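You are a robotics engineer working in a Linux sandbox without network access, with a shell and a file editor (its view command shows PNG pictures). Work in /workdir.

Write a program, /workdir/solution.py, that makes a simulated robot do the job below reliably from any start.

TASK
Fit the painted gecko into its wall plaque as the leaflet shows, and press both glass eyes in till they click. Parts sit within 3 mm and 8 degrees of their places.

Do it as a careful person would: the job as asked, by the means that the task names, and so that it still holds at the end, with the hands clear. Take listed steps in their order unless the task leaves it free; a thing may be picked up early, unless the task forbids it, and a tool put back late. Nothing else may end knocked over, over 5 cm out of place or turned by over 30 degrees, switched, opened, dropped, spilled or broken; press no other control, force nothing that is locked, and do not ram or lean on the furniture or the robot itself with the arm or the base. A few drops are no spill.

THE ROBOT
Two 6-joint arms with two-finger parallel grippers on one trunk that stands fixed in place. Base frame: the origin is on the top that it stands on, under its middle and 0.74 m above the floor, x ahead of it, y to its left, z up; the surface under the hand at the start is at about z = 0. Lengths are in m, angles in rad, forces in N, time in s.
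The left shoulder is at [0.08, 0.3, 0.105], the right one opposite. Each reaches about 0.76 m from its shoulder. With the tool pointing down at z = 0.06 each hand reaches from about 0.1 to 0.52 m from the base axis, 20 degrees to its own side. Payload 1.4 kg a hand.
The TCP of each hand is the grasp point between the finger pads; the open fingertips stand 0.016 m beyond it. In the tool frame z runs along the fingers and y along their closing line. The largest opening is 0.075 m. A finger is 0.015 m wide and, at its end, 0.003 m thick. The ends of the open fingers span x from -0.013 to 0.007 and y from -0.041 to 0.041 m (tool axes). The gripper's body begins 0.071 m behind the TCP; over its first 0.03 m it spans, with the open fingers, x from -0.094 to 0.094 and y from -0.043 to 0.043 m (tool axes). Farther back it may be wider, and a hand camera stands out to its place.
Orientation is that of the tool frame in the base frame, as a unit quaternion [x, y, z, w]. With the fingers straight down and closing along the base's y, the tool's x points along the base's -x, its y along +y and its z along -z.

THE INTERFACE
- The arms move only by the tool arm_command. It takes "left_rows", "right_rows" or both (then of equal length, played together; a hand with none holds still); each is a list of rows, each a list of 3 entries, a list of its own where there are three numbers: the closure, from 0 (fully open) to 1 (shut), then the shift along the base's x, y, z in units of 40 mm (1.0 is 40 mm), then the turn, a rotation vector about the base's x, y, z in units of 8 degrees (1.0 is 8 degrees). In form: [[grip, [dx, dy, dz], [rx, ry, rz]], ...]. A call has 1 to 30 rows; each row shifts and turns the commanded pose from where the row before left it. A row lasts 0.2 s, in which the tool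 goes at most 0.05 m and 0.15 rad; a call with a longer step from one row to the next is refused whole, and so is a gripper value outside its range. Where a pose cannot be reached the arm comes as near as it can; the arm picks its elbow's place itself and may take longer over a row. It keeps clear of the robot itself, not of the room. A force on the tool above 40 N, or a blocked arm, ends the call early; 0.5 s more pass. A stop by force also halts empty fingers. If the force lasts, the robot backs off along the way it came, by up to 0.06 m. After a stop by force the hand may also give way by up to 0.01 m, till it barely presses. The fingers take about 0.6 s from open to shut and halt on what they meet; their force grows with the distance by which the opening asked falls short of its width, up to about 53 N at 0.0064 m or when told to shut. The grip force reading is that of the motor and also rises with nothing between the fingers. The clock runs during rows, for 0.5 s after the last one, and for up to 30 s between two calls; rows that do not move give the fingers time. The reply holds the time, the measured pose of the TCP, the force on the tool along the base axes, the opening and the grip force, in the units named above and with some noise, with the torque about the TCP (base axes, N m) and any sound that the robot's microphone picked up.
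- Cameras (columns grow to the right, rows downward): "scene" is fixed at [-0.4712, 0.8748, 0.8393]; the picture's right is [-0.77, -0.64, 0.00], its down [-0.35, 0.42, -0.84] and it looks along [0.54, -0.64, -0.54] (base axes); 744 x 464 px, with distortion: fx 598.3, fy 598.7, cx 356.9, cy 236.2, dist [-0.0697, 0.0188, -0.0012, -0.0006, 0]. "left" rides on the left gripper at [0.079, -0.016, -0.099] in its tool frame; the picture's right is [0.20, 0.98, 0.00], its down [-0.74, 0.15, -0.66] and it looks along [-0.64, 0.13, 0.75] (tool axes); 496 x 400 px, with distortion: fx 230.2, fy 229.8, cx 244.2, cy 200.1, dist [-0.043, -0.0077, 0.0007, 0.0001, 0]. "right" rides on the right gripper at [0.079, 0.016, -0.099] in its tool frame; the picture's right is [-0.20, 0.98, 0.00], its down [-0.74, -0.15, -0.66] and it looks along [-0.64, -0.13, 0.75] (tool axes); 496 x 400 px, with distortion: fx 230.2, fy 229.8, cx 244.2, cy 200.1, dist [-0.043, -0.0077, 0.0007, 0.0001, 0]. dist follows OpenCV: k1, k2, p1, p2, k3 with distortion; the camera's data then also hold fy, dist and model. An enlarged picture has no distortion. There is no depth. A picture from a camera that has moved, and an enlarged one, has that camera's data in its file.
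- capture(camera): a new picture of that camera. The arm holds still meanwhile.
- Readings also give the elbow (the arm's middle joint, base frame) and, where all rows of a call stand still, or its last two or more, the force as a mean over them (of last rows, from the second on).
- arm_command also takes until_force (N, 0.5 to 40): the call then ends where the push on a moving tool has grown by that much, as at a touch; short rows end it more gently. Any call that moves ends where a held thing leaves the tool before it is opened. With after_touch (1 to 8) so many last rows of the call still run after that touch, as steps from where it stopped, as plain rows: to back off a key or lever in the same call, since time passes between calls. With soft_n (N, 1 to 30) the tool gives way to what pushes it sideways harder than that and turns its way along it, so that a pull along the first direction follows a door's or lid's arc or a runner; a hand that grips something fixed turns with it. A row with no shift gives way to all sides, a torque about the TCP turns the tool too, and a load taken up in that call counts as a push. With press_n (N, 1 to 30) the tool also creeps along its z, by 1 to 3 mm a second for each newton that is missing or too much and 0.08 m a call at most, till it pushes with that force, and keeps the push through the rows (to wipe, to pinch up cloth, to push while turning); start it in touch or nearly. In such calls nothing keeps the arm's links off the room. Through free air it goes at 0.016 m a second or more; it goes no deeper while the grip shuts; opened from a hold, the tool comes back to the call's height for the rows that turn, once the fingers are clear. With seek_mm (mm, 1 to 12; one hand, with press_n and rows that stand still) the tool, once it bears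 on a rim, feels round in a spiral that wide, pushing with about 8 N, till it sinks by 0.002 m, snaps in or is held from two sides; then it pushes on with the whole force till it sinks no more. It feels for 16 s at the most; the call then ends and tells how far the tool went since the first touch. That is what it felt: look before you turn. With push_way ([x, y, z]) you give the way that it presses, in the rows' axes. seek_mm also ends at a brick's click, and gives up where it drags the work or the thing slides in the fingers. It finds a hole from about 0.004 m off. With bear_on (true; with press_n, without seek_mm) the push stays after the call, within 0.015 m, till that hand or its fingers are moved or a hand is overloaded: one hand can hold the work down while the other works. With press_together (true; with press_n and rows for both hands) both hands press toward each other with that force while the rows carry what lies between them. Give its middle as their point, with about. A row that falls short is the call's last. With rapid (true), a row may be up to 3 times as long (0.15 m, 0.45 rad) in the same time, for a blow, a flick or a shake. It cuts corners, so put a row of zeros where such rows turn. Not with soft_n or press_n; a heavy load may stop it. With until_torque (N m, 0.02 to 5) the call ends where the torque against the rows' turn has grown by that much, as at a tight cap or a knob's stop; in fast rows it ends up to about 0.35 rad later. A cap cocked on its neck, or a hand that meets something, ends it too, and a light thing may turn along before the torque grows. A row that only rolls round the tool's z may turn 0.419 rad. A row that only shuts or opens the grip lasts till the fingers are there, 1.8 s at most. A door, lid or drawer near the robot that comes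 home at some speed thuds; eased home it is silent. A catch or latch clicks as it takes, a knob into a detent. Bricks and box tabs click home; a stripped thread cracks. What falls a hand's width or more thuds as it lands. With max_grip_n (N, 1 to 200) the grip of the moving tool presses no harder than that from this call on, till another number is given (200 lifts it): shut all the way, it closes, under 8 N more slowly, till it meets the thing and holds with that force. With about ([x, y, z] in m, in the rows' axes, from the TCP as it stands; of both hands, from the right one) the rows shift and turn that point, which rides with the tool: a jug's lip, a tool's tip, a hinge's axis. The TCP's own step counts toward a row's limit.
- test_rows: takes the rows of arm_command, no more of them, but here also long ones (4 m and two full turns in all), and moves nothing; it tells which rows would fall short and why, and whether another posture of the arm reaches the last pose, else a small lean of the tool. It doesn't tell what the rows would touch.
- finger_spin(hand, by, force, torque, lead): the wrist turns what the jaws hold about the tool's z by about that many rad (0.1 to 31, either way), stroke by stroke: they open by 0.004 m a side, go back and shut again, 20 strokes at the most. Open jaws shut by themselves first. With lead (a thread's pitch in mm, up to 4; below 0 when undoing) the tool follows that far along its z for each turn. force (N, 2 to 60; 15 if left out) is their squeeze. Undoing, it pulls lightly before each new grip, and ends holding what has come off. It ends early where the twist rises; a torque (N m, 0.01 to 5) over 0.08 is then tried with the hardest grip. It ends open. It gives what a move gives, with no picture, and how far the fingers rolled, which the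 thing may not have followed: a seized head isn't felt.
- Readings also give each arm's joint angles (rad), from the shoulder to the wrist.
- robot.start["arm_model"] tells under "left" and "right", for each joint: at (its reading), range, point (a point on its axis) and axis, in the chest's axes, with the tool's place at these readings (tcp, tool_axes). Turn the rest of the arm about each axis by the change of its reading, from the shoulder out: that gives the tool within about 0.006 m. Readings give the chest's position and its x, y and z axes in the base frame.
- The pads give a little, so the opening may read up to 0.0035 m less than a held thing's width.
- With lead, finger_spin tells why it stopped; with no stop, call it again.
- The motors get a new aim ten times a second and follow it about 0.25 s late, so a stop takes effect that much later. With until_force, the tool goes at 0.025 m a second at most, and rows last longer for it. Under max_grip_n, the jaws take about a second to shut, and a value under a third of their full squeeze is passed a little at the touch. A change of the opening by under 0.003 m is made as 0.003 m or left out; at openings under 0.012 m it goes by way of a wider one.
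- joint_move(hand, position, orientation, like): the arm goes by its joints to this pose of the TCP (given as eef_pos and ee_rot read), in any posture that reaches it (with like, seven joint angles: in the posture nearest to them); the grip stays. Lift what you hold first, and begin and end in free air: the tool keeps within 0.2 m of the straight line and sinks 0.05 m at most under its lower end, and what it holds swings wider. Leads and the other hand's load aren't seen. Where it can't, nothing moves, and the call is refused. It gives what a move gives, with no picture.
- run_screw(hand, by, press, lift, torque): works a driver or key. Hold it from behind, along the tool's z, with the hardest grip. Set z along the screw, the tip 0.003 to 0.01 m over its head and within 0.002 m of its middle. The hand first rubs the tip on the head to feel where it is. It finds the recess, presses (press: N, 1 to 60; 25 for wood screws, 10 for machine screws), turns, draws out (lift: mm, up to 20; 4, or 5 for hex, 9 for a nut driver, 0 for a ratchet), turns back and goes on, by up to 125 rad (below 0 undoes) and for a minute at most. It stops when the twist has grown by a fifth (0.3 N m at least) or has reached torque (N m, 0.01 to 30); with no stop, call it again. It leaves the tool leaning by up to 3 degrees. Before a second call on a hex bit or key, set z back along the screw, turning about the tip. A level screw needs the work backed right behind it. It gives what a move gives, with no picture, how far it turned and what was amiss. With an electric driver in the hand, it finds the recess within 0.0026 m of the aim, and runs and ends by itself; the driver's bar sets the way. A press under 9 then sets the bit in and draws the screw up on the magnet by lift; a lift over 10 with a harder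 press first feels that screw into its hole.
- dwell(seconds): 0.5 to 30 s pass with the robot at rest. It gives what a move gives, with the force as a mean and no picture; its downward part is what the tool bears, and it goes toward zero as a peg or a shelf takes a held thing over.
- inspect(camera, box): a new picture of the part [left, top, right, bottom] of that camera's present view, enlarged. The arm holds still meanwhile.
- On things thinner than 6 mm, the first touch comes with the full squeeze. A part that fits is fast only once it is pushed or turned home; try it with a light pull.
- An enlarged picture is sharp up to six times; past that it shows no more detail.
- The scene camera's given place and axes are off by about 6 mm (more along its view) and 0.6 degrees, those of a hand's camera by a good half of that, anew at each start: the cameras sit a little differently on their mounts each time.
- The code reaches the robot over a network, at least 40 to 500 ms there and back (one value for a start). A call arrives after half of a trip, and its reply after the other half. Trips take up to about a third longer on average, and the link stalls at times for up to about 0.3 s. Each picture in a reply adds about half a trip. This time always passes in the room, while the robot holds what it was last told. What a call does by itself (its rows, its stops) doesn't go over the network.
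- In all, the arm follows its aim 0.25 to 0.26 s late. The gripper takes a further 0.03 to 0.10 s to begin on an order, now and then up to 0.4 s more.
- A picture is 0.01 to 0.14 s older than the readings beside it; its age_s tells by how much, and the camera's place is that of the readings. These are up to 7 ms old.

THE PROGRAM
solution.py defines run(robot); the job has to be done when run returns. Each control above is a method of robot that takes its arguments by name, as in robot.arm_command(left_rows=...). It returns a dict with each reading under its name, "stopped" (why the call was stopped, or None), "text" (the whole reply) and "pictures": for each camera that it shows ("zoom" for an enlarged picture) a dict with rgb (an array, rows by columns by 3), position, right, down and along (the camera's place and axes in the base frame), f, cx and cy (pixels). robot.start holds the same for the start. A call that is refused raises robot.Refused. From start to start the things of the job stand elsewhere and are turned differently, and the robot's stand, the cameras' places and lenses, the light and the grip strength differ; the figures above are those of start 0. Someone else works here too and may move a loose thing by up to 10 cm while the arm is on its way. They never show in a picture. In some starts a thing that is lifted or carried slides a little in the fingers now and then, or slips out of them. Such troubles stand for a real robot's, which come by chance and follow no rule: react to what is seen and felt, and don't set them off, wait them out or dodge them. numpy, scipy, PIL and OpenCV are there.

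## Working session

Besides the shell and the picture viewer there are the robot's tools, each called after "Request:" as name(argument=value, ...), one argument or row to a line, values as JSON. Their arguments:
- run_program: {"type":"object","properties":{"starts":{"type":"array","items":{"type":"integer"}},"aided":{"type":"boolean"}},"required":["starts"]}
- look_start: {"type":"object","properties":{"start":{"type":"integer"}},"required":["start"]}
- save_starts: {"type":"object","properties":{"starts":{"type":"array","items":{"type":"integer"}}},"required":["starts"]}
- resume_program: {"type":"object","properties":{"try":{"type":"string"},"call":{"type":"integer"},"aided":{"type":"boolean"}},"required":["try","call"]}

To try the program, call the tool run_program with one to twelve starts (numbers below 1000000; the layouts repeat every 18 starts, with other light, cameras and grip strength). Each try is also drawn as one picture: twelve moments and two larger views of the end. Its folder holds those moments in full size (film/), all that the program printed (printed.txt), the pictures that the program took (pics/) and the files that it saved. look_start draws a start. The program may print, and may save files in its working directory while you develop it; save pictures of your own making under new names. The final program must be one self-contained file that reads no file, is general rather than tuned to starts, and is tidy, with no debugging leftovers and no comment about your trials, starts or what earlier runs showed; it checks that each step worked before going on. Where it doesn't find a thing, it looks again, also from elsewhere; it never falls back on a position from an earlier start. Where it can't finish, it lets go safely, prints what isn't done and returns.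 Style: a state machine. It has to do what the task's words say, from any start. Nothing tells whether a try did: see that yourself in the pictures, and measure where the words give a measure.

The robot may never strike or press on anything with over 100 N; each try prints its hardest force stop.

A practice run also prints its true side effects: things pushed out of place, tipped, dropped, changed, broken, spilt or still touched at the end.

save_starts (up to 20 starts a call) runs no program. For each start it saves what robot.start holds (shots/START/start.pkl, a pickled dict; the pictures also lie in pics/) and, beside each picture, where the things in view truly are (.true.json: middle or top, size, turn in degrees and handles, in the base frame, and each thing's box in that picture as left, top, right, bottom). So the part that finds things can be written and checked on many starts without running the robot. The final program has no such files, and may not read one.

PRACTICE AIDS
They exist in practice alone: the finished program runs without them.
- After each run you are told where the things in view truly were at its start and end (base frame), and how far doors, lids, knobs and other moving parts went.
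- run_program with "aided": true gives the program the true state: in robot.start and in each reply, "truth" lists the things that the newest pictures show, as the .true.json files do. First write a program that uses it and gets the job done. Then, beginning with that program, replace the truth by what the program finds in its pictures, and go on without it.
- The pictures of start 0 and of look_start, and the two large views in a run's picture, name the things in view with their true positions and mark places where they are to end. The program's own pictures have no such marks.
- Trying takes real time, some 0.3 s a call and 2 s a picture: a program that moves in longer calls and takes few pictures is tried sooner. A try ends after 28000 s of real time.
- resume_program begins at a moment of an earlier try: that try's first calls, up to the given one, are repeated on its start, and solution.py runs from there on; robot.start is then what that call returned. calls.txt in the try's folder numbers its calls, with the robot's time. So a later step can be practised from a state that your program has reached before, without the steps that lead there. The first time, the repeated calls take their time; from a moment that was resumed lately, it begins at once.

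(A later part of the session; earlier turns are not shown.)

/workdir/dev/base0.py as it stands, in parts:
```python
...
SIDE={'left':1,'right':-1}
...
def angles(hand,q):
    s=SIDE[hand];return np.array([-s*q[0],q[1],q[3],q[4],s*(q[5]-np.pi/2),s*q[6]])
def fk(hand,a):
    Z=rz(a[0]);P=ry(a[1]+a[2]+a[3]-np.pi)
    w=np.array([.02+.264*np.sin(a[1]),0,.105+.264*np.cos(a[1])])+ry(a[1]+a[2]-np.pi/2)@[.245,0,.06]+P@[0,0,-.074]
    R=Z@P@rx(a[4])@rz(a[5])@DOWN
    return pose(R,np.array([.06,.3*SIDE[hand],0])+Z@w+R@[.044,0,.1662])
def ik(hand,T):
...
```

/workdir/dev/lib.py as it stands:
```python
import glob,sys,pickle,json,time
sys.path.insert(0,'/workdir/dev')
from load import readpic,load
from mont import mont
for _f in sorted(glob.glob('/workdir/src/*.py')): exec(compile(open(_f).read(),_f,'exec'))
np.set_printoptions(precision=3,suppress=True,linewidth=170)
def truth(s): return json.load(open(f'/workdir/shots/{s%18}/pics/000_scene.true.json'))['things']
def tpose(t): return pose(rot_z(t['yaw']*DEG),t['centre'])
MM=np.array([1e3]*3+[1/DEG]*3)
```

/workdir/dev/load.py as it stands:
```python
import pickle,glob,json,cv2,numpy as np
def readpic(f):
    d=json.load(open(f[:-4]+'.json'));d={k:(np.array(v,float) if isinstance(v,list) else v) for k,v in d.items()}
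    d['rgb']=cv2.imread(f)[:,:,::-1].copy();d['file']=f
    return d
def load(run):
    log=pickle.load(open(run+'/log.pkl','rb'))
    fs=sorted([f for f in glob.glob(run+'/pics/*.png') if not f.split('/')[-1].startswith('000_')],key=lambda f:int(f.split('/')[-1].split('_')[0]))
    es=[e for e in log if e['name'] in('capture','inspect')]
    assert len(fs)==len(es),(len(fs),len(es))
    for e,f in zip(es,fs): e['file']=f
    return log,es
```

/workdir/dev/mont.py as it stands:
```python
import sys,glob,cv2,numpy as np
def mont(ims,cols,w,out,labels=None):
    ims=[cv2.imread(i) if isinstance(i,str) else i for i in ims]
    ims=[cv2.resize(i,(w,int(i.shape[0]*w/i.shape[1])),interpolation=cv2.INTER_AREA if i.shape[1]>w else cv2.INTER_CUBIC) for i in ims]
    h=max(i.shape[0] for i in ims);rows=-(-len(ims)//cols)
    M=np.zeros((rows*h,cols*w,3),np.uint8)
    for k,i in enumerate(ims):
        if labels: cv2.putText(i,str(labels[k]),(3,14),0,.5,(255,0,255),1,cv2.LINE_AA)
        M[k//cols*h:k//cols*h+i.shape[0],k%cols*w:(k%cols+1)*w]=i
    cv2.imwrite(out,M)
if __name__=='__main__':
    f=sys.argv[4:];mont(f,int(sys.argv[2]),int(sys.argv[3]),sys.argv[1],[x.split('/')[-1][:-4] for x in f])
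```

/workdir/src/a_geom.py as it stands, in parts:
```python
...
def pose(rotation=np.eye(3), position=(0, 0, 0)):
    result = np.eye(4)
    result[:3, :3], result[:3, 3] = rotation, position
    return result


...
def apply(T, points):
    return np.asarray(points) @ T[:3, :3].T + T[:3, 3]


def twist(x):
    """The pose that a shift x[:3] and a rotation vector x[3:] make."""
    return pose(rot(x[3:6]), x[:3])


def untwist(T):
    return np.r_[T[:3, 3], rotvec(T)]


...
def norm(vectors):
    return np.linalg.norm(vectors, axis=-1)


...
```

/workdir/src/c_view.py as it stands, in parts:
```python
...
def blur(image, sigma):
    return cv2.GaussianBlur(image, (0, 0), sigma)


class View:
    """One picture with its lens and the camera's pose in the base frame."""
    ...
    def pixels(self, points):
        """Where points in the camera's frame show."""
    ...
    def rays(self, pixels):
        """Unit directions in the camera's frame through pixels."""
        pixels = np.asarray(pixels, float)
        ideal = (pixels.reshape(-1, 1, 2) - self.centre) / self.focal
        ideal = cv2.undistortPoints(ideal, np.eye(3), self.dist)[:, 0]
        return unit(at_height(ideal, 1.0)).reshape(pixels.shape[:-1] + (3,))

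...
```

```bash
cd /workdir; python3 dev/mont.py v/f.png 4 496 runs/006_start13/pics/{026,028,031,033,037,039,042,044}_zoom.png; python3 - <<'E'
import sys;sys.path.insert(0,'dev')
from lib import *
log,es=load('runs/006_start13')
for e in es[-8:]:
    h=e['tag'][0];print(e['tag'],e['file'],e['state'][h+'_width'])
E
```

```text
('left', 0) runs/006_start13/pics/026_zoom.png 0.0746
('left', 0.5) runs/006_start13/pics/028_zoom.png 0.0376
('left', 0.85) runs/006_start13/pics/031_zoom.png 0.0115
('left', 1) runs/006_start13/pics/033_zoom.png 0.0
('right', 0) runs/006_start13/pics/037_zoom.png 0.075
('right', 0.5) runs/006_start13/pics/039_zoom.png 0.0381
('right', 0.85) runs/006_start13/pics/042_zoom.png 0.011
('right', 1) runs/006_start13/pics/044_zoom.png 0.0
```

View /workdir/v/f.png

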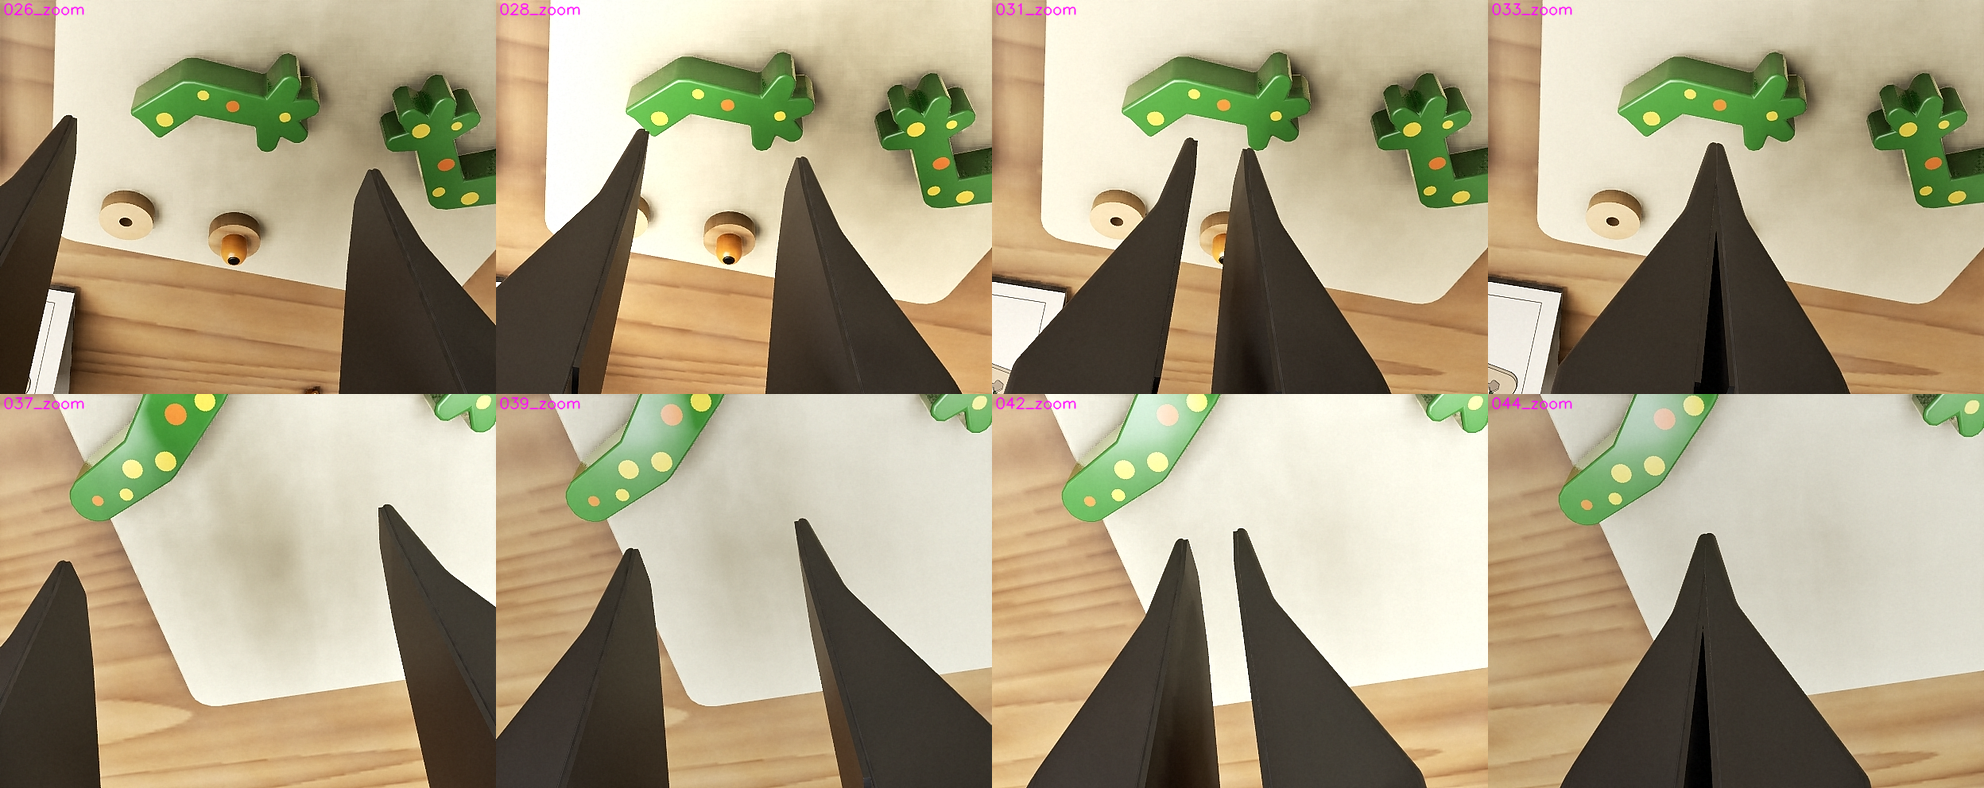

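```bash
cd /workdir; python3 dev/mont.py v/f.png 6 330 shots/{0,1,2,3,4,5,6,7,8,9,10,11,12,13,14,15,16,17}/pics/000_left.png; python3 - <<'E'
import sys;sys.path.insert(0,'dev')
from lib import *
log,es=load('runs/006_start13')
print({k:v for k,v in log[-2]['reply'].items()})
print(log[-1]['reply'])
print(open(es[-1]['file'][:-4]+'.json').read())
s=pickle.load(open('shots/0/start.pkl','rb'));print({k:v for k,v in s['pictures']['left'].items() if k!='rgb'})
E
```

```text
{'stopped': None, 'text': "time_s: 51.6\nleft_eef_pos: [0.3573, 0.2967, 0.0941]\nleft_ee_rot: [-0.003, 1.0, -0.004, 0.0]\nleft_force: [-0.1, -0.3, -0.6]\nleft_mean force: [0.02, -0.13, -0.17]\nleft_ft_torque: [0.0, 0.02, 0.01]\nleft_width: 0.0\nleft_finger_force: 38.4\nleft_joint angles: [0.005, 0.269, 0.0, 1.642, 1.23, 1.564, 0.01]\nleft_elbow: [0.1501, 0.299, 0.36]\nright_eef_pos: [0.3551, -0.2968, 0.091]\nright_ee_rot: [-0.007, 1.0, 0.002, -0.019]\nright_force: [1.8, -0.4, 0.1]\nright_mean force: [2.13, -0.11, 0.6]\nright_ft_torque: [-0.01, 0.0, 0.0]\nright_width: 0.0\nright_finger_force: 38.7\nright_joint angles: [0.009, 0.298, 0.0, 1.623, 1.258, 1.566, -0.005]\nright_elbow: [0.158, -0.2989, 0.3568]\nright joints allow a turn about the tool's z of: [2.094, -2.094]\nchest position: [-0.0001, -0.0, 0.105]\nchest axes: [[1.0, 0.0, 0.0], [0.0, 1.0, 0.0], [0.0, 0.0, 1.0]]", 'time_s': 51.6, 'left_eef_pos': [0.3573, 0.2967, 0.0941], 'left_ee_rot': [-0.003, 1.0, -0.004, 0.0], 'left_force': [-0.1, -0.3, -0.6], 'left_mean force': [0.02, -0.13, -0.17], 'left_ft_torque': [0.0, 0.02, 0.01], 'left_width': 0.0, 'left_finger_force': 38.4, 'left_joint angles': [0.005, 0.269, 0.0, 1.642, 1.23, 1.564, 0.01], 'left_elbow': [0.1501, 0.299, 0.36], 'right_eef_pos': [0.3551, -0.2968, 0.091], 'right_ee_rot': [-0.007, 1.0, 0.002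, -0.019], 'right_force': [1.8, -0.4, 0.1], 'right_mean force': [2.13, -0.11, 0.6], 'right_ft_torque': [-0.01, 0.0, 0.0], 'right_width': 0.0, 'right_finger_force': 38.7, 'right_joint angles': [0.009, 0.298, 0.0, 1.623, 1.258, 1.566, -0.005], 'right_elbow': [0.158, -0.2989, 0.3568], "right joints allow a turn about the tool's z of": [2.094, -2.094], 'chest position': [-0.0001, -0.0, 0.105], 'chest axes': [[1.0, 0.0, 0.0], [0.0, 1.0, 0.0], [0.0, 0.0, 1.0]]}
{'stopped': None, 'text': '2.42 times; it has an f, cx and cy of its own', '2.42 times; it has an f, cx and cy of its own': ''}
{"position": [0.2798, -0.281, 0.1934], "right": [0.1889, 0.982, -0.003], "down": [0.7656, -0.1454, 0.6268], "along": [0.615, -0.1207, -0.7792], "f": 557.4, "cx": 233.4, "cy": 222.5, "age_s": 0.044}
{'position': array([0.32 , 0.28 , 0.224]), 'right': array([-0.202,  0.979, -0.003]), 'down': array([0.745, 0.155, 0.649]), 'along': array([ 0.636,  0.129, -0.761]), 'f': 230.2, 'cx': 244.2, 'cy': 200.1, 'fy': 229.8, 'dist': array([-0.043, -0.008,  0.001,  0.   ,  0.   ]), 'model': 'radial', 'age_s': 0.044}
```

View /workdir/v/f.png

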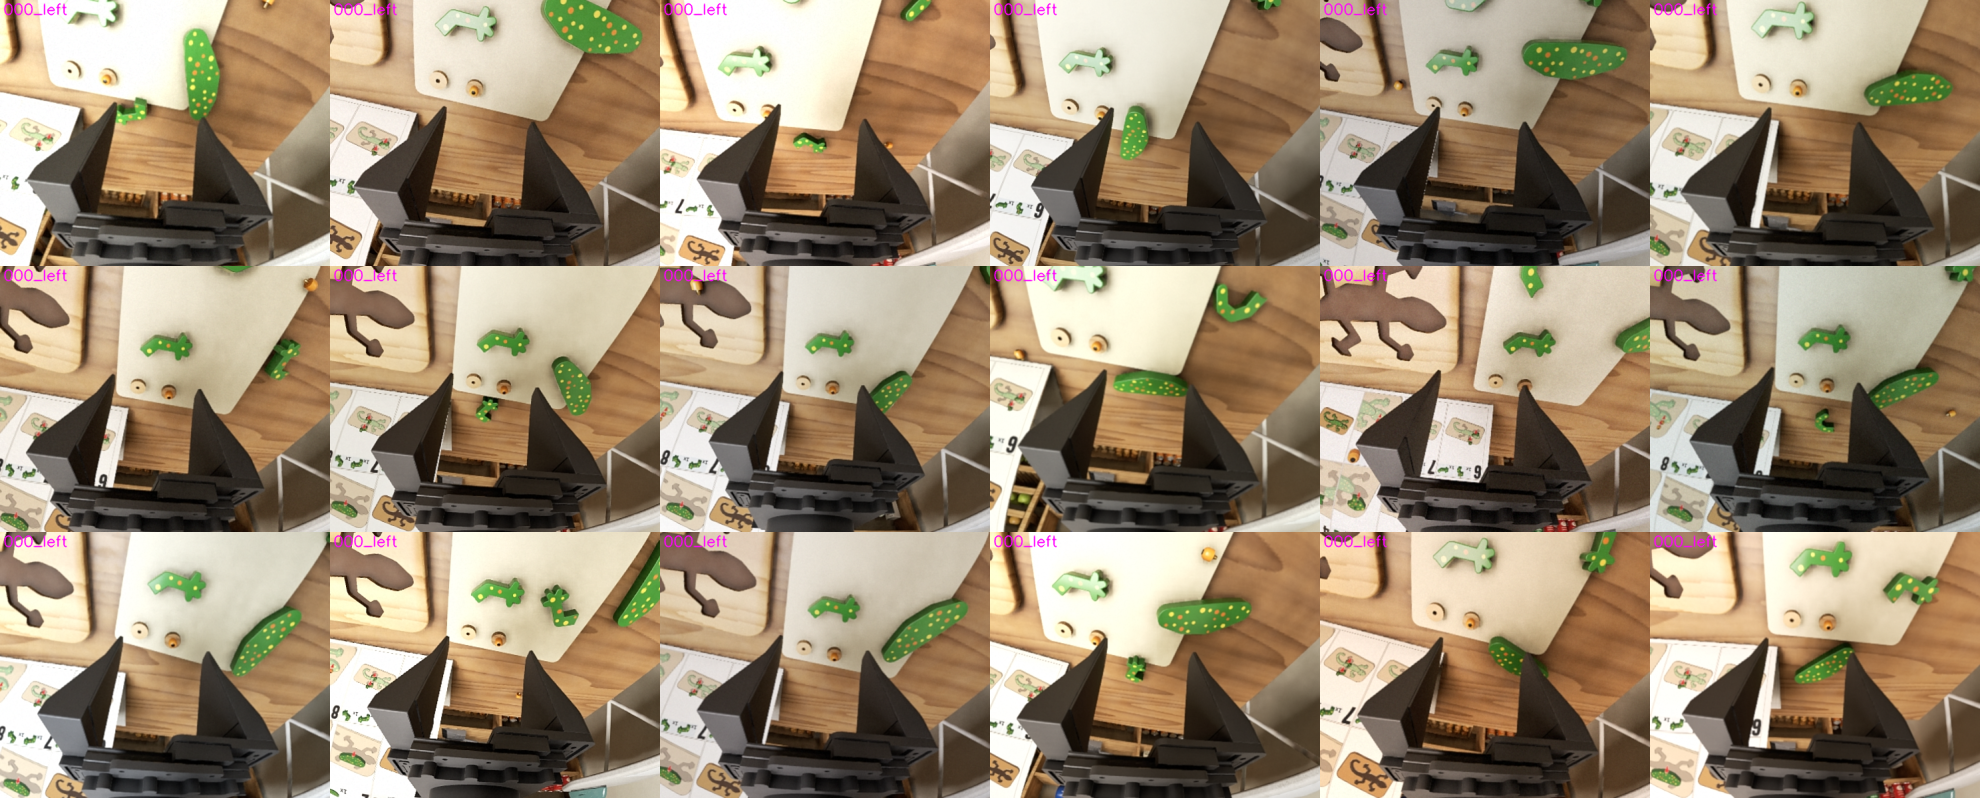

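```bash
cd /workdir; cat > dev/fing1.py <<'E'
from lib import *
from scipy.optimize import minimize
MOUNT={'left':twist([.079,-.0165,-.0995,-.5994,-.4884,1.304]),'right':twist([.079,.0164,-.0994,-.5146,-.6327,1.6905])}
log,es=load('runs/006_start13')
D=[]
for e in es[-8:]:
    h=e['tag'][0];v=View(readpic(e['file']));st=e['state']
    T=pose(Rotation.from_quat(st[h+'_ee_rot']).as_matrix(),st[h+'_eef_pos'])
    print(h,np.round(untwist(inv(MOUNT[h])@inv(T)@v.pose)*MM,2))
    D.append((h,v,st[h+'_width'],inv(T)@v.pose))
# tips
import itertools
def tips(v):
    g=v.rgb.max(2);m=(g<95).astype(np.uint8);n,l,s,c=cv2.connectedComponentsWithStats(m)
    out=[]
    for i in range(1,n):
        if s[i,4]>3000:
            y,x=np.nonzero(l==i);k=y<=y.min()+1;out.append((x[k].mean(),y.min()-.5))
    return sorted(out)
for h,v,w,C in D:
    t=tips(v);r=v.rays(np.array(t))@C[:3,:3].T
    P=C[:3,3]+r*((.016-C[2,3])/r[:,2])[:,None]
    print(h,w,np.round(t,1).tolist(),np.round(P*1e3,1).tolist())
im=[cv2.resize(v.rgb[int(t[1])-15:int(t[1])+85,max(int(t[0])-50,0):max(int(t[0])-50,0)+100,::-1],None,fx=4,fy=4,interpolation=cv2.INTER_CUBIC) for h,v,w,C in D for t in tips(v)]
im=[np.clip(255*(np.clip(i,0,255)/255)**.5,0,255) for i in im]
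cv2.imwrite('v/f.png',np.vstack([np.hstack(im[i:i+4]) for i in (0,7)]))
E
python3 dev/fing1.py
```

```text
left [ 0.22 -0.56 -0.79  0.08  0.01 -0.03]
left [ 0.24 -0.72 -0.76  0.05  0.04 -0.06]
left [ 0.21 -0.83 -0.69  0.02  0.04  0.03]
left [ 0.21 -0.83 -0.69  0.02  0.05  0.01]
right [ 0.75  0.12  0.26  0.04 -0.04 -0.09]
right [ 0.57  0.01  0.23 -0.03  0.04 -0.16]
right [ 0.53  0.06  0.23  0.01  0.07 -0.02]
right [ 0.88 -0.06 -0.06  0.05  0.06 -0.02]
left 0.0746 [[68.0, 114.5], [373.6, 168.5]] [[6.6, -41.1, 16.0], [6.5, 35.0, 16.0]]
left 0.0376 [[144.9, 128.5], [305.4, 156.5]] [[6.6, -22.9, 16.0], [6.7, 17.1, 16.0]]
left 0.0115 [[197.2, 137.5], [255.8, 147.5]] [[6.7, -10.2, 16.0], [6.8, 4.4, 16.0]]
left 0.0 [[226.7, 142.5]] [[6.7, -2.9, 16.0]]
right 0.075 [[63.8, 166.5], [387.0, 110.5]] [[7.5, -41.5, 16.0], [7.2, 38.7, 16.0]]
right 0.0381 [[135.6, 153.5], [306.0, 123.5]] [[7.4, -22.6, 16.0], [7.5, 19.7, 16.0]]
right 0.011 [[189.4, 144.5], [248.7, 133.5]] [[7.4, -8.8, 16.0], [7.5, 6.0, 16.0]]
right 0.0 [[219.6, 138.5]] [[7.8, -0.8, 16.0]][ WARN:0@0.559] global loadsave.cpp:1063 imwrite_ Unsupported depth image for selected encoder is fallbacked to CV_8U.
```

View /workdir/v/f.png

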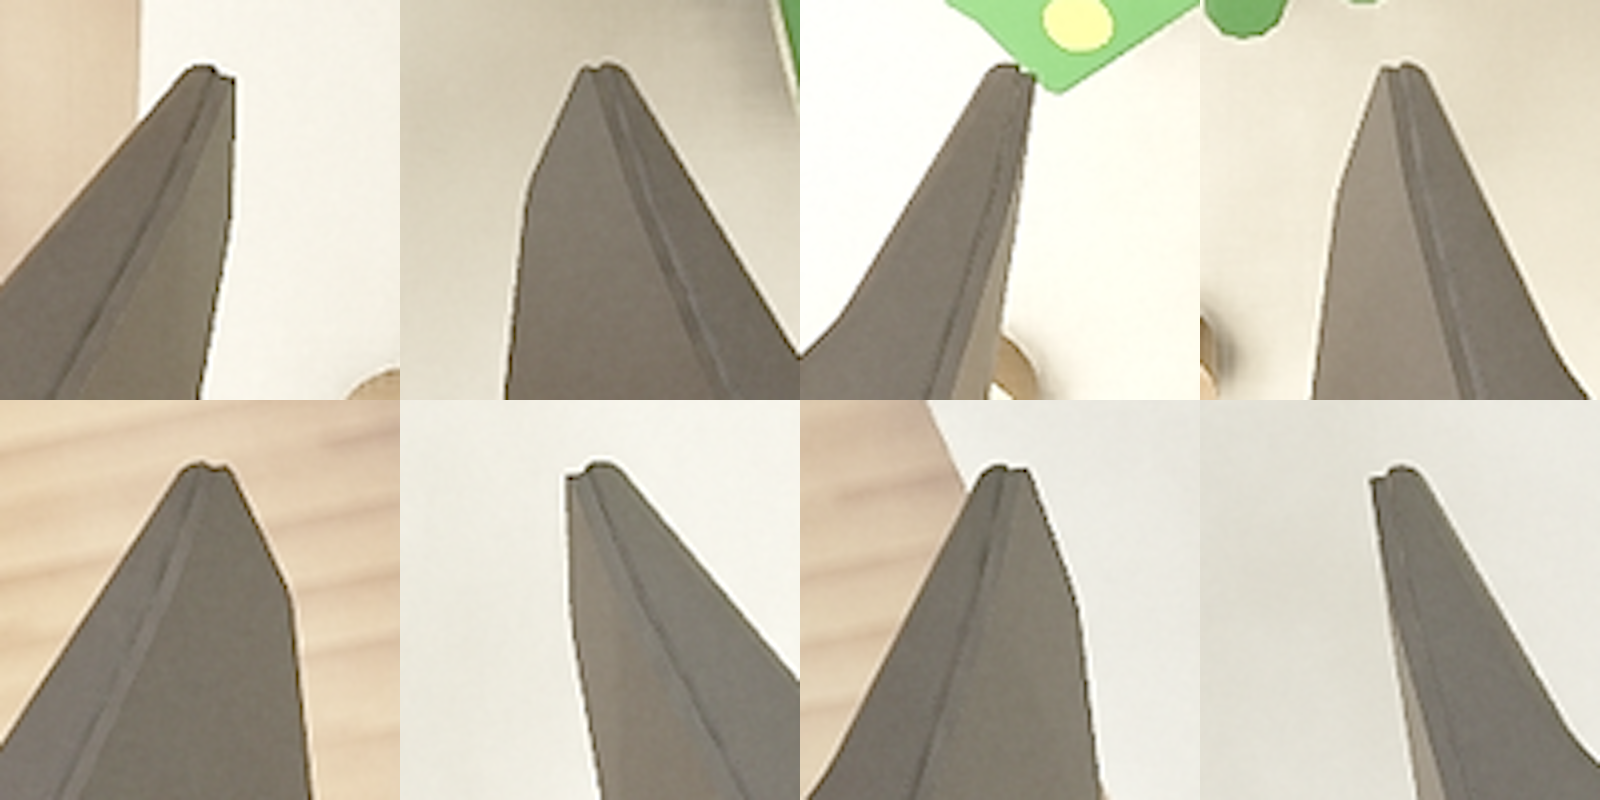

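```bash
cd /workdir; cat > dev/fing2.py <<'E'
from lib import *
MOUNT={'left':twist([.079,-.0165,-.0995,-.5994,-.4884,1.304]),'right':twist([.079,.0164,-.0994,-.5146,-.6327,1.6905])}
log,es=load('runs/006_start13')
D=[]
def contour(v,maxy):
    g=blur(v.rgb,.6);m=((g.max(2)<105)&(abs(v.green)<.06)).astype(np.uint8)
    m=cv2.morphologyEx(m,cv2.MORPH_OPEN,np.ones((3,3)))
    n,l,s,c=cv2.connectedComponentsWithStats(m);m=np.isin(l,[i for i in range(1,n) if s[i,4]>2000]).astype(np.uint8)
    P=np.vstack([c[:,0] for c in cv2.findContours(m,cv2.RETR_EXTERNAL,cv2.CHAIN_APPROX_NONE)[0]]).astype(float)
    P=P[(P[:,0]>3)&(P[:,0]<492)&(P[:,1]<maxy)]
    return P[::3]
for e in es[-8:]:
    h=e['tag'][0];v=View(readpic(e['file']));st=e['state']
    if st[h+'_width']>.005: D.append((h,v,st[h+'_width'],contour(v,370)))
for h in MOUNT:
    v=View(readpic(f'runs/006_start13/pics/000_{h}.png'));D.append((h,v,.075,contour(v,262)))
# sections: tip, knee, root ; each (x+, x-, thick+, thick-, z+, z-)
p0=np.array([-4,3,15.,  7,-30,6,6,-10,-12, 9,-60,28,28,-60,-60.])
def sections(p):
    p=p/1e3
    S=[[.007,p[0],.0028,p[1],.016,p[2]],p[3:9],p[9:15]]
    return np.array([[[s[0],0,s[4]],[s[0],s[2],s[4]],[s[1],s[3],s[5]],[s[1],0,s[5]]] for s in S])
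def hulls(p,v,w,C):
    S=sections(p);out=[]
    for side in(1,-1):
        Q=(S+[0,w/2,0])*[1,side,1]
        for k in(0,1):
            px=v.pixels(apply(inv(C),Q[k:k+2].reshape(-1,3)));out.append(px[cv2.convexHull(px.astype(np.float32),returnPoints=False)[:,0]])
    return out
def sd(H,P):
    a=H;b=np.roll(H,-1,0);d=b-a;t=np.clip(((P[:,None]-a)*d).sum(2)/(d*d).sum(1),0,1)
    dist=norm(P[:,None]-a-t[...,None]*d).min(1);cr=d[:,0]*(P[:,None,1]-a[:,1])-d[:,1]*(P[:,None,0]-a[:,0])
    return np.where((cr>0).all(1)|(cr<0).all(1),-dist,dist)
def mount(x,h):
    k=15+6*(h=='right');return pose(MOUNT[h][:3,:3]@rot(x[k+3:k+6]*DEG),MOUNT[h][:3,3]+x[k:k+3]/1e3)
def res(x):
    r=[np.min([sd(H,P) for H in hulls(x,v,w,mount(x,h))],0)+.5 for h,v,w,P in D]
    return np.r_[np.concatenate(r),(x[:15]-p0)/8,x[15:]/np.tile([3,3,3,.12,.12,.12],2)]
x=np.r_[p0,np.zeros(12)];x[16]=3
for sc in(8,3,1): x=least_squares(res,x,loss='cauchy',f_scale=sc,diff_step=None,max_nfev=40).x
print(x[:15],x[15:21],x[21:]);print(np.round(sections(x)*1e3,1));r=res(x);print(np.percentile(abs(r),[50,80,95]))
ims=[]
for h,v,w,P in D:
    im=v.rgb[:,:,::-1].astype(np.uint8).copy()
    for H in hulls(x,v,w,mount(x,h)): cv2.polylines(im,[np.rint(H*8).astype(np.int32)],True,(0,0,255),1,cv2.LINE_AA,3)
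    ims.append(im[:394])
cv2.imwrite('v/f.png',np.vstack([np.hstack([ims[i] for i in k]) for k in([0,1,2,6],[3,4,5,7])]))
E
python3 dev/fing2.py
```

```text
[ -6.646   3.     14.833   6.758 -31.855   7.601   0.    -10.727 -26.999   6.349 -59.785  28.128  28.    -60.039 -60.145] [ 2.611  2.277 -2.813  0.367  0.056  0.26 ] [-2.348  1.203  2.341  0.263  0.258 -0.115]
[[[  7.    0.   16. ]
  [  7.    2.8  16. ]
  [ -6.6   3.   14.8]
  [ -6.6   0.   14.8]]

 [[  6.8   0.  -10.7]
  [  6.8   7.6 -10.7]
  [-31.9   0.  -27. ]
  [-31.9   0.  -27. ]]

 [[  6.3   0.  -60. ]
  [  6.3  28.1 -60. ]
  [-59.8  28.  -60.1]
  [-59.8   0.  -60.1]]]
[ 1.142 16.799 31.846]
```

View /workdir/v/f.png

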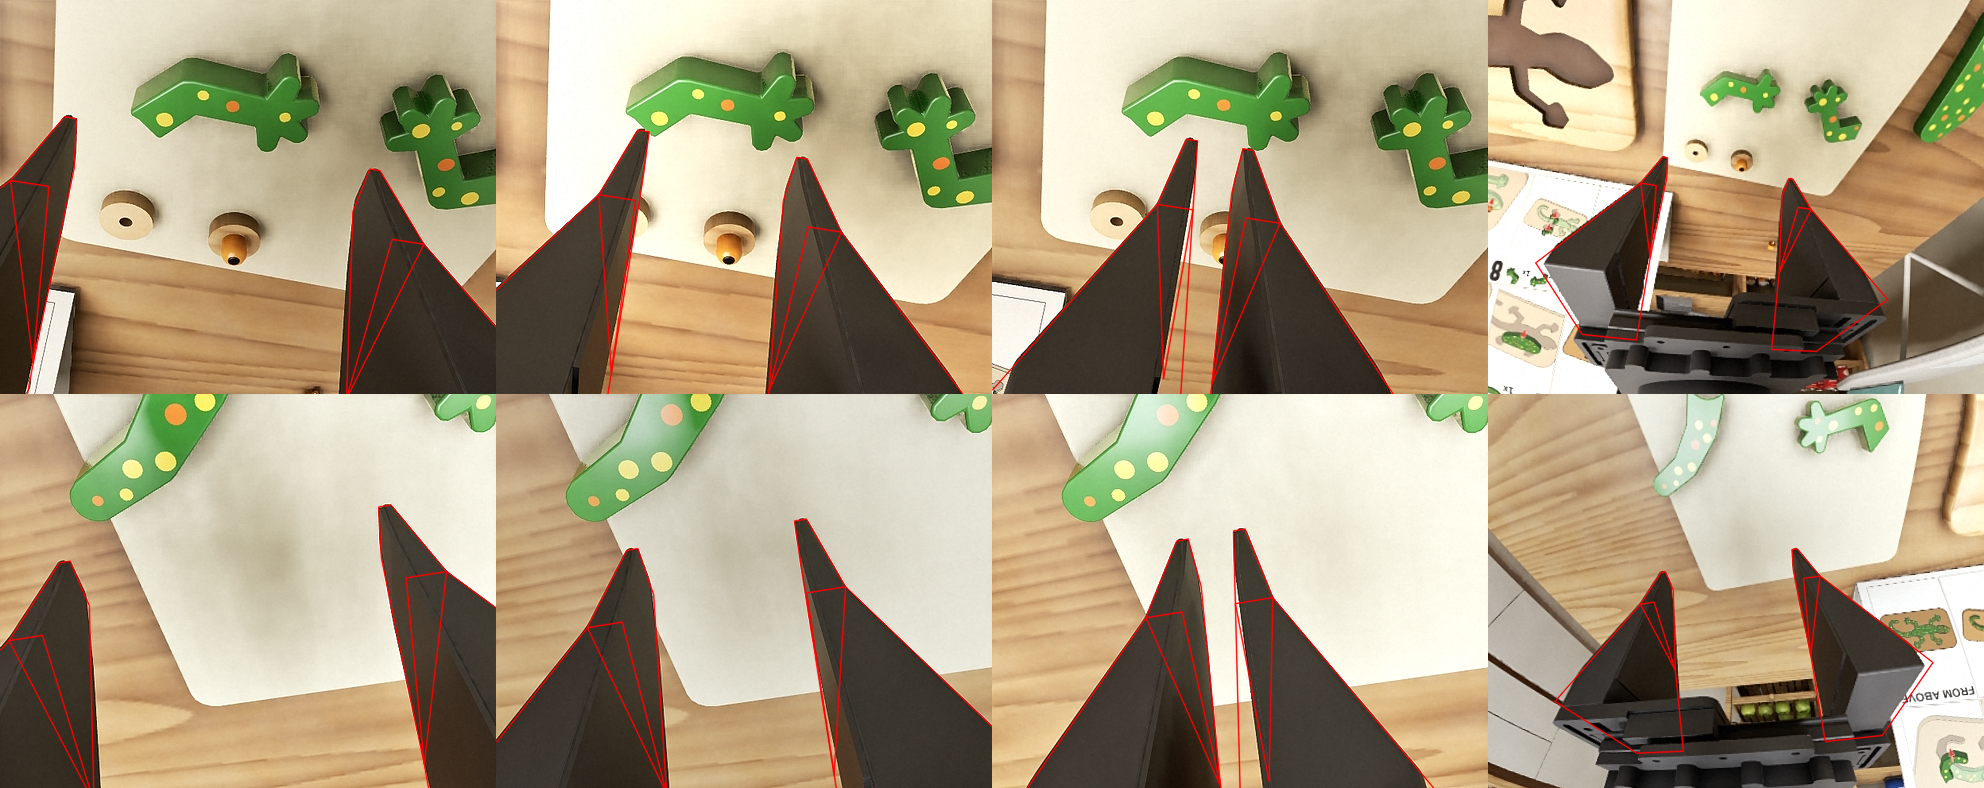

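```bash
cd /workdir; cat > dev/an4.py <<'E'
from lib import *
import base0
for run in ('runs/005_start4','runs/005_start12'):
    log,es=load(run)
    for h in('left','right'):
        rows=[];prev=None;pc=None
        for e in log:
            if e['name']!='arm_command' or h+'_rows' not in e['kw']: continue
            if e['reply'].get('stopped') or any('reach' in k for k in e['reply']): break
            st=e['state'];a=base0.angles(h,st[h+'_joint angles']);c=base0.ik(h,e['cmd'][h])
            if pc is not None and c is not None:
                F=base0.fk(h,a);w=F[:3,3]-F[:3,:3]@[.044,0,.1662]-[.06,.3*base0.SIDE[h],0]
                rw=np.hypot(w[0],w[1]);el=.02+.264*np.sin(a[1])
                rows.append(np.r_[a-c,c-pc,rw-.02,rw-el,a[1]+a[2]+a[3]-np.pi,a[4],a[1]])
            pc=c
        R=np.array(rows);print(run,h,len(R))
        for j in range(6):
            k=abs(R[:,6+j])>.05
            X=np.c_[np.sign(R[k,6+j]),np.ones(k.sum())]
            if j==1:X=np.c_[X,R[k,12],R[k,13]]
            if j==2:X=np.c_[X,R[k,13]]
            if j in(1,2,3):X=np.c_[X,np.sin(R[k,14])]
            if j==4:X=np.c_[X,np.sin(R[k,15])]
            co=np.linalg.lstsq(X,R[k,j],rcond=None)[0];print(' joint',j,k.sum(),co*1e3,'rms mrad',(R[k,j]-X@co).std().round(4)*1e3)
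E
python3 dev/an4.py
```

```text
runs/005_start4 left 110
 joint 0 36 [  2.0511 -11.6674] rms mrad 5.2
 joint 1 26 [  -4.5707  210.5363   41.7599 -892.5239  -71.3653] rms mrad 7.1000000000000005
 joint 2 87 [ -6.6744 -98.7449 502.5408  14.544 ] rms mrad 9.9
 joint 3 86 [ -4.1038 -25.2515   7.5691] rms mrad 6.4
 joint 4 17 [-0.755   1.7866 33.7661] rms mrad 2.7
 joint 5 42 [-10.7484  13.6507] rms mrad 5.8
runs/005_start4 right 48
 joint 0 14 [3.0564 8.0757] rms mrad 6.7
 joint 1 13 [   -4.2747  1818.5702  -207.4587 -6920.6026   270.9552] rms mrad 7.1000000000000005
 joint 2 41 [  -9.9614 -972.6147 3984.2075 -479.5189] rms mrad 13.799999999999999
 joint 3 40 [  -4.6915  -33.3207 1303.8623] rms mrad 7.9
 joint 4 1 [-1.3087 -1.3087 -0.2559] rms mrad 0.0
 joint 5 19 [-13.0136 -10.625 ] rms mrad 7.6
runs/005_start12 left 110
 joint 0 38 [  7.441  -16.3736] rms mrad 9.700000000000001
 joint 1 33 [   -2.014    451.9576   -34.592  -1732.257    -91.1243] rms mrad 10.0
 joint 2 92 [ -6.5617 -92.7513 602.3906  11.8834] rms mrad 11.299999999999999
 joint 3 89 [ -2.5903 -56.9005  15.4971] rms mrad 8.5
 joint 4 18 [-0.4172  1.1443 97.128 ] rms mrad 4.8999999999999995
 joint 5 42 [-14.3451  18.964 ] rms mrad 11.4
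runs/005_start12 right 70
 joint 0 25 [3.3153 5.3547] rms mrad 8.200000000000001
 joint 1 23 [   -5.4514  1547.4605   -86.1923 -5959.4741  -323.5138] rms mrad 12.3
 joint 2 59 [  -5.4577 -450.3329 1854.3084   33.2854] rms mrad 17.4
 joint 3 52 [ -6.3349 -26.1265  57.2113] rms mrad 14.1
 joint 4 12 [ -0.7797   0.7457 141.6737] rms mrad 8.0
 joint 5 31 [-13.7009  -7.495 ] rms mrad 7.5
```

```bash
cd /workdir; cat > dev/an4.py <<'E'
from lib import *
import base0
log,es=load('runs/005_start4');h='left';pc=None;n=0
for e in log:
    if e['name']!='arm_command' or h+'_rows' not in e['kw']: continue
    st=e['state'];a=base0.angles(h,st[h+'_joint angles']);c=base0.ik(h,e['cmd'][h])
    n+=1
    if pc is not None and n<46: print(len(e['kw'][h+'_rows']),'move',np.round((c-pc)*1e3).astype(int),'err',np.round((a-c)*1e3).astype(int),'xyz',np.round((np.array(st[h+'_eef_pos'])-e['cmd'][h][:3,3])*1e3,1),np.round(e['cmd'][h][:3,3],2),st[h+'_force'])
    pc=c
E
python3 dev/an4.py; sed -n 1,60p dev/exp1.py
```

```text
1 move [0 0 0 0 0 0] err [ -1  -6  37 -21   1   2] xyz [-0.7 -3.  -7.8] [0.14 0.62 0.15] [0.3, 1.5, -0.2]
30 move [-2033   216  -104   178     8 -1522] err [ -7   6  24 -26   7  20] xyz [-1.  -0.8 -7.7] [0.36 0.1  0.11] [-1.4, -0.6, -0.6]
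1 move [-68   7  -3   6   0 -51] err [-10   0  27 -30   5  20] xyz [-1.8 -2.1 -7.1] [0.35 0.08 0.11] [-4.2, 4.6, -2.2]
4 move [   0   10  114 -124    0    0] err [-10   5  10 -20   5  17] xyz [-0.8 -3.2 -4.1] [0.35 0.08 0.08] [0.9, -0.2, 1.0]
2 move [   0  -10 -114  124    0    0] err [-12  12  25 -29   5  17] xyz [ -2.4  -2.4 -10.5] [0.35 0.08 0.11] [-3.8, 4.1, -3.0]
8 move [  63  259 -381  122    0  837] err [-12   3  22 -20   5  11] xyz [-2.8 -3.5 -6.4] [0.37 0.07 0.11] [-6.5, 4.6, -3.5]
4 move [   0   -6  137 -131    0    0] err [-14   7   2  -7   5  11] xyz [-2.2 -4.3 -3.1] [0.37 0.07 0.08] [0.1, -0.3, 1.4]
2 move [   0    6 -137  131    0    0] err [-12   6  22 -20   5   9] xyz [-3.1 -3.3 -7.6] [0.37 0.07 0.11] [-5.2, 4.4, -2.7]
8 move [ 139  130 -215   85    0  761] err [-12   0  27 -22   0   3] xyz [-2.8 -3.7 -6.2] [0.4  0.08 0.11] [-4.2, 2.6, -1.8]
4 move [   0  -21  164 -143    0    0] err [-12  10  18 -17   0   3] xyz [-3.  -3.9 -8. ] [0.4  0.08 0.08] [2.5, -2.3, 0.8]
2 move [   0   21 -164  143    0    0] err [-12  -2  39 -29   0   5] xyz [-3.1 -3.5 -8.6] [0.4  0.08 0.11] [-4.2, 3.6, -2.1]
8 move [ 139 -130  215  -85    0  761] err [ -9   1  38 -32  -4   5] xyz [-2.4 -3.3 -9.2] [0.4  0.11 0.11] [8.6, -4.6, 1.3]
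4 move [   0   -6  137 -131    0    0] err [ -9   0  28 -28  -4   7] xyz [-1.8 -3.5 -7.2] [0.4  0.11 0.08] [2.4, -0.8, -0.3]
2 move [   0    6 -137  131    0    0] err [ -8  -4  50 -37  -4   7] xyz [ -3.3  -2.6 -10.5] [0.4  0.11 0.11] [0.3, 0.3, -1.6]
8 move [  63 -259  381 -122    0  837] err [-13   7  27 -30  -4   9] xyz [-1.9 -4.9 -9.3] [0.38 0.13 0.11] [4.8, -1.7, 2.4]
4 move [   0   10  114 -124    0    0] err [-11  -9  28 -29  -4  11] xyz [-2.  -4.  -3.8] [0.38 0.13 0.08] [0.5, -0.8, 1.3]
2 move [   0  -10 -114  124    0    0] err [-11  -2  48 -43  -4  11] xyz [ -3.1  -3.4 -11.4] [0.38 0.13 0.11] [-0.5, -0.3, -1.5]
30 move [ -534   251  -371   119     0 -3024] err [ -6   4  22 -22   3  18] xyz [-1.6 -1.3 -6.7] [0.35 0.   0.11] [0.8, 0.7, 0.1]
2 move [ -36   17  -25    8    0 -202] err [ -7  -3  29 -28   5  24] xyz [-1.8 -1.3 -5.6] [ 0.34 -0.02  0.11] [-3.0, 5.9, -3.0]
4 move [   0   -7  138 -131    0    0] err [ -8   9  10 -16   7  14] xyz [-1.6 -2.3 -5.6] [ 0.34 -0.02  0.08] [0.4, 0.0, 0.6]
2 move [   0    7 -138  131    0    0] err [ -7   4  22 -23   5  14] xyz [-1.3 -1.2 -7.5] [ 0.34 -0.02  0.11] [1.6, -3.8, 0.8]
30 move [ 333    0    0    0    0 3151] err [-10  -1  36 -32  -7  -1] xyz [-3.8 -3.6 -8.3] [0.38 0.02 0.11] [-5.7, 3.0, -2.4]
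1 move [ 11   0   0   0   0 105] err [ -9  -3  38 -35  -7  -1] xyz [-3.  -4.1 -8.5] [0.39 0.03 0.11] [1.8, -1.0, 1.3]
4 move [   0   -7  138 -131    0    0] err [ -9  -1  32 -33  -7   0] xyz [-3.5 -3.5 -7.7] [0.39 0.03 0.08] [1.2, -1.5, 1.5]
2 move [   0    7 -138  131    0    0] err [ -7  -3  52 -44  -7   0] xyz [ -3.2  -3.  -11.4] [0.39 0.03 0.11] [-1.7, 0.3, -2.7]
30 move [ -375  -300   438  -138     0 -3221] err [ -9  14  13 -23   3  13] xyz [-1.  -2.8 -8.1] [0.29 0.03 0.11] [4.9, -4.9, 1.5]
4 move [   0   11  113 -124    0    0] err [-11   5   7 -18   2  13] xyz [-1.5 -3.5 -3.7] [0.29 0.03 0.08] [0.2, 0.2, 1.5]
2 move [   0  -11 -113  124    0    0] err [-11  13  29 -33   2  12] xyz [ -2.5  -2.3 -11.5] [0.29 0.03 0.11] [-0.2, 1.5, -3.0]
8 move [  65  252 -362  110    0  835] err [-15   4  23 -23   3   4] xyz [-3.6 -3.5 -6.9] [0.32 0.02 0.11] [-5.0, 7.8, -3.1]
4 move [   0   -3  131 -129    0    0] err [-13   5   9 -17   3   6] xyz [-2.2 -4.2 -4. ] [0.32 0.02 0.08] [-0.2, -1.1, 0.1]
2 move [   0    3 -131  129    0    0] err [-15   8  21 -21   3   8] xyz [-3.3 -3.6 -7.5] [0.32 0.02 0.11] [0.0, 0.3, -0.6]
8 move [ 142  121 -196   74    0  758] err [-12  -3  32 -25   2   2] xyz [-3.2 -3.3 -6.7] [0.34 0.03 0.11] [-1.8, 2.1, -1.1]
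4 move [   0  -15  152 -137    0    0] err [-11   7   7 -12   2   3] xyz [-2.  -3.6 -4.4] [0.34 0.03 0.08] [1.2, -0.9, 0.2]
2 move [   0   15 -152  137    0    0] err [-11   1  27 -25   2   5] xyz [-2.2 -3.4 -7.3] [0.34 0.03 0.11] [-4.1, 2.6, -2.4]
8 move [ 142 -121  196  -74    0  758] err [-11  13  18 -16  -4   3] xyz [-2.8 -3.9 -8.4] [0.35 0.05 0.11] [3.1, -2.8, 1.4]
4 move [   0   -3  131 -129    0    0] err [-11  10  12 -15  -4   3] xyz [-2.8 -4.1 -6.7] [0.35 0.05 0.08] [0.9, -0.1, 1.7]
2 move [   0    3 -131  129    0    0] err [-11   9  33 -28  -4   3] xyz [ -3.6  -3.2 -11.5] [0.35 0.05 0.11] [-3.7, 2.4, -2.5]
8 move [  65 -252  362 -110    0  835] err [-10   6  26 -32  -4   4] xyz [-1.3 -4.3 -8.3] [0.34 0.08 0.11] [5.0, -3.1, 1.7]
4 move [   0   11  113 -124    0    0] err [-12  -4  21 -26  -4   9] xyz [-1.9 -4.  -4.2] [0.34 0.08 0.08] [-0.2, 0.2, 0.8]
2 move [   0  -11 -113  124    0    0] err [-12   6  36 -35  -4   9] xyz [ -3.2  -3.4 -11.3] [0.34 0.08 0.11] [-2.4, 1.4, -2.1]
30 move [ -509   303  -445   142     0 -3022] err [ -9  -4  30 -30   5  27] xyz [-2.7 -1.4 -6.2] [ 0.3  -0.04  0.11] [-1.3, 0.5, 0.7]
2 move [ -34   20  -30    9    0 -201] err [ -8   0  22 -23   5  17] xyz [-1.7 -1.5 -6. ] [ 0.29 -0.06  0.11] [-0.2, 1.2, -0.1]
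4 move [   0   -9  142 -133    0    0] err [-10   8   3 -14   5  17] xyz [-1.8 -3.  -4. ] [ 0.29 -0.06  0.08] [1.3, -1.4, 0.9]
2 move [   0    9 -142  133    0    0] err [ -8   4  22 -27   5  16] xyz [-1.5 -1.9 -7.2] [ 0.29 -0.06  0.11] [-3.4, 7.7, -3.1]
def run(robot):
    b=Bot(robot)
    try:
        print(b.T('left'),ik('left',b.T('left')),b.a('left'),fk('left',b.a('left')))
        for i in range(3):
            b.go('left',b.cmd['left'],tag='zero');print(b.T('left')[:3,3],b.T('right')[:3,3])
        for ax in range(3):
            for d in [1]*10+[-1]*16+[1]*6:
                T=b.cmd['left'].copy();T[ax,3]+=d*.001;b.go('left',T,still=0,tag='step')
                print(ax,T[:3,3],b.T('left')[:3,3],ik('left',T)-b.a('left'),b.last['left_force'])
        for h in SIDE:
            b.go(h,pose(rz(SIDE[h]*1.2)@ry(-.3)@DOWN,[.16,SIDE[h]*.62,.15]))
        pic=b.call('capture',camera='scene')['pictures']['scene']
        for t in robot.start['truth']:
            if 'board' in t['name']: continue
            b.zoom('scene',pic,t['centre'],max(t['size'])*.5,tag=t['name'])
    finally: b.save()
```

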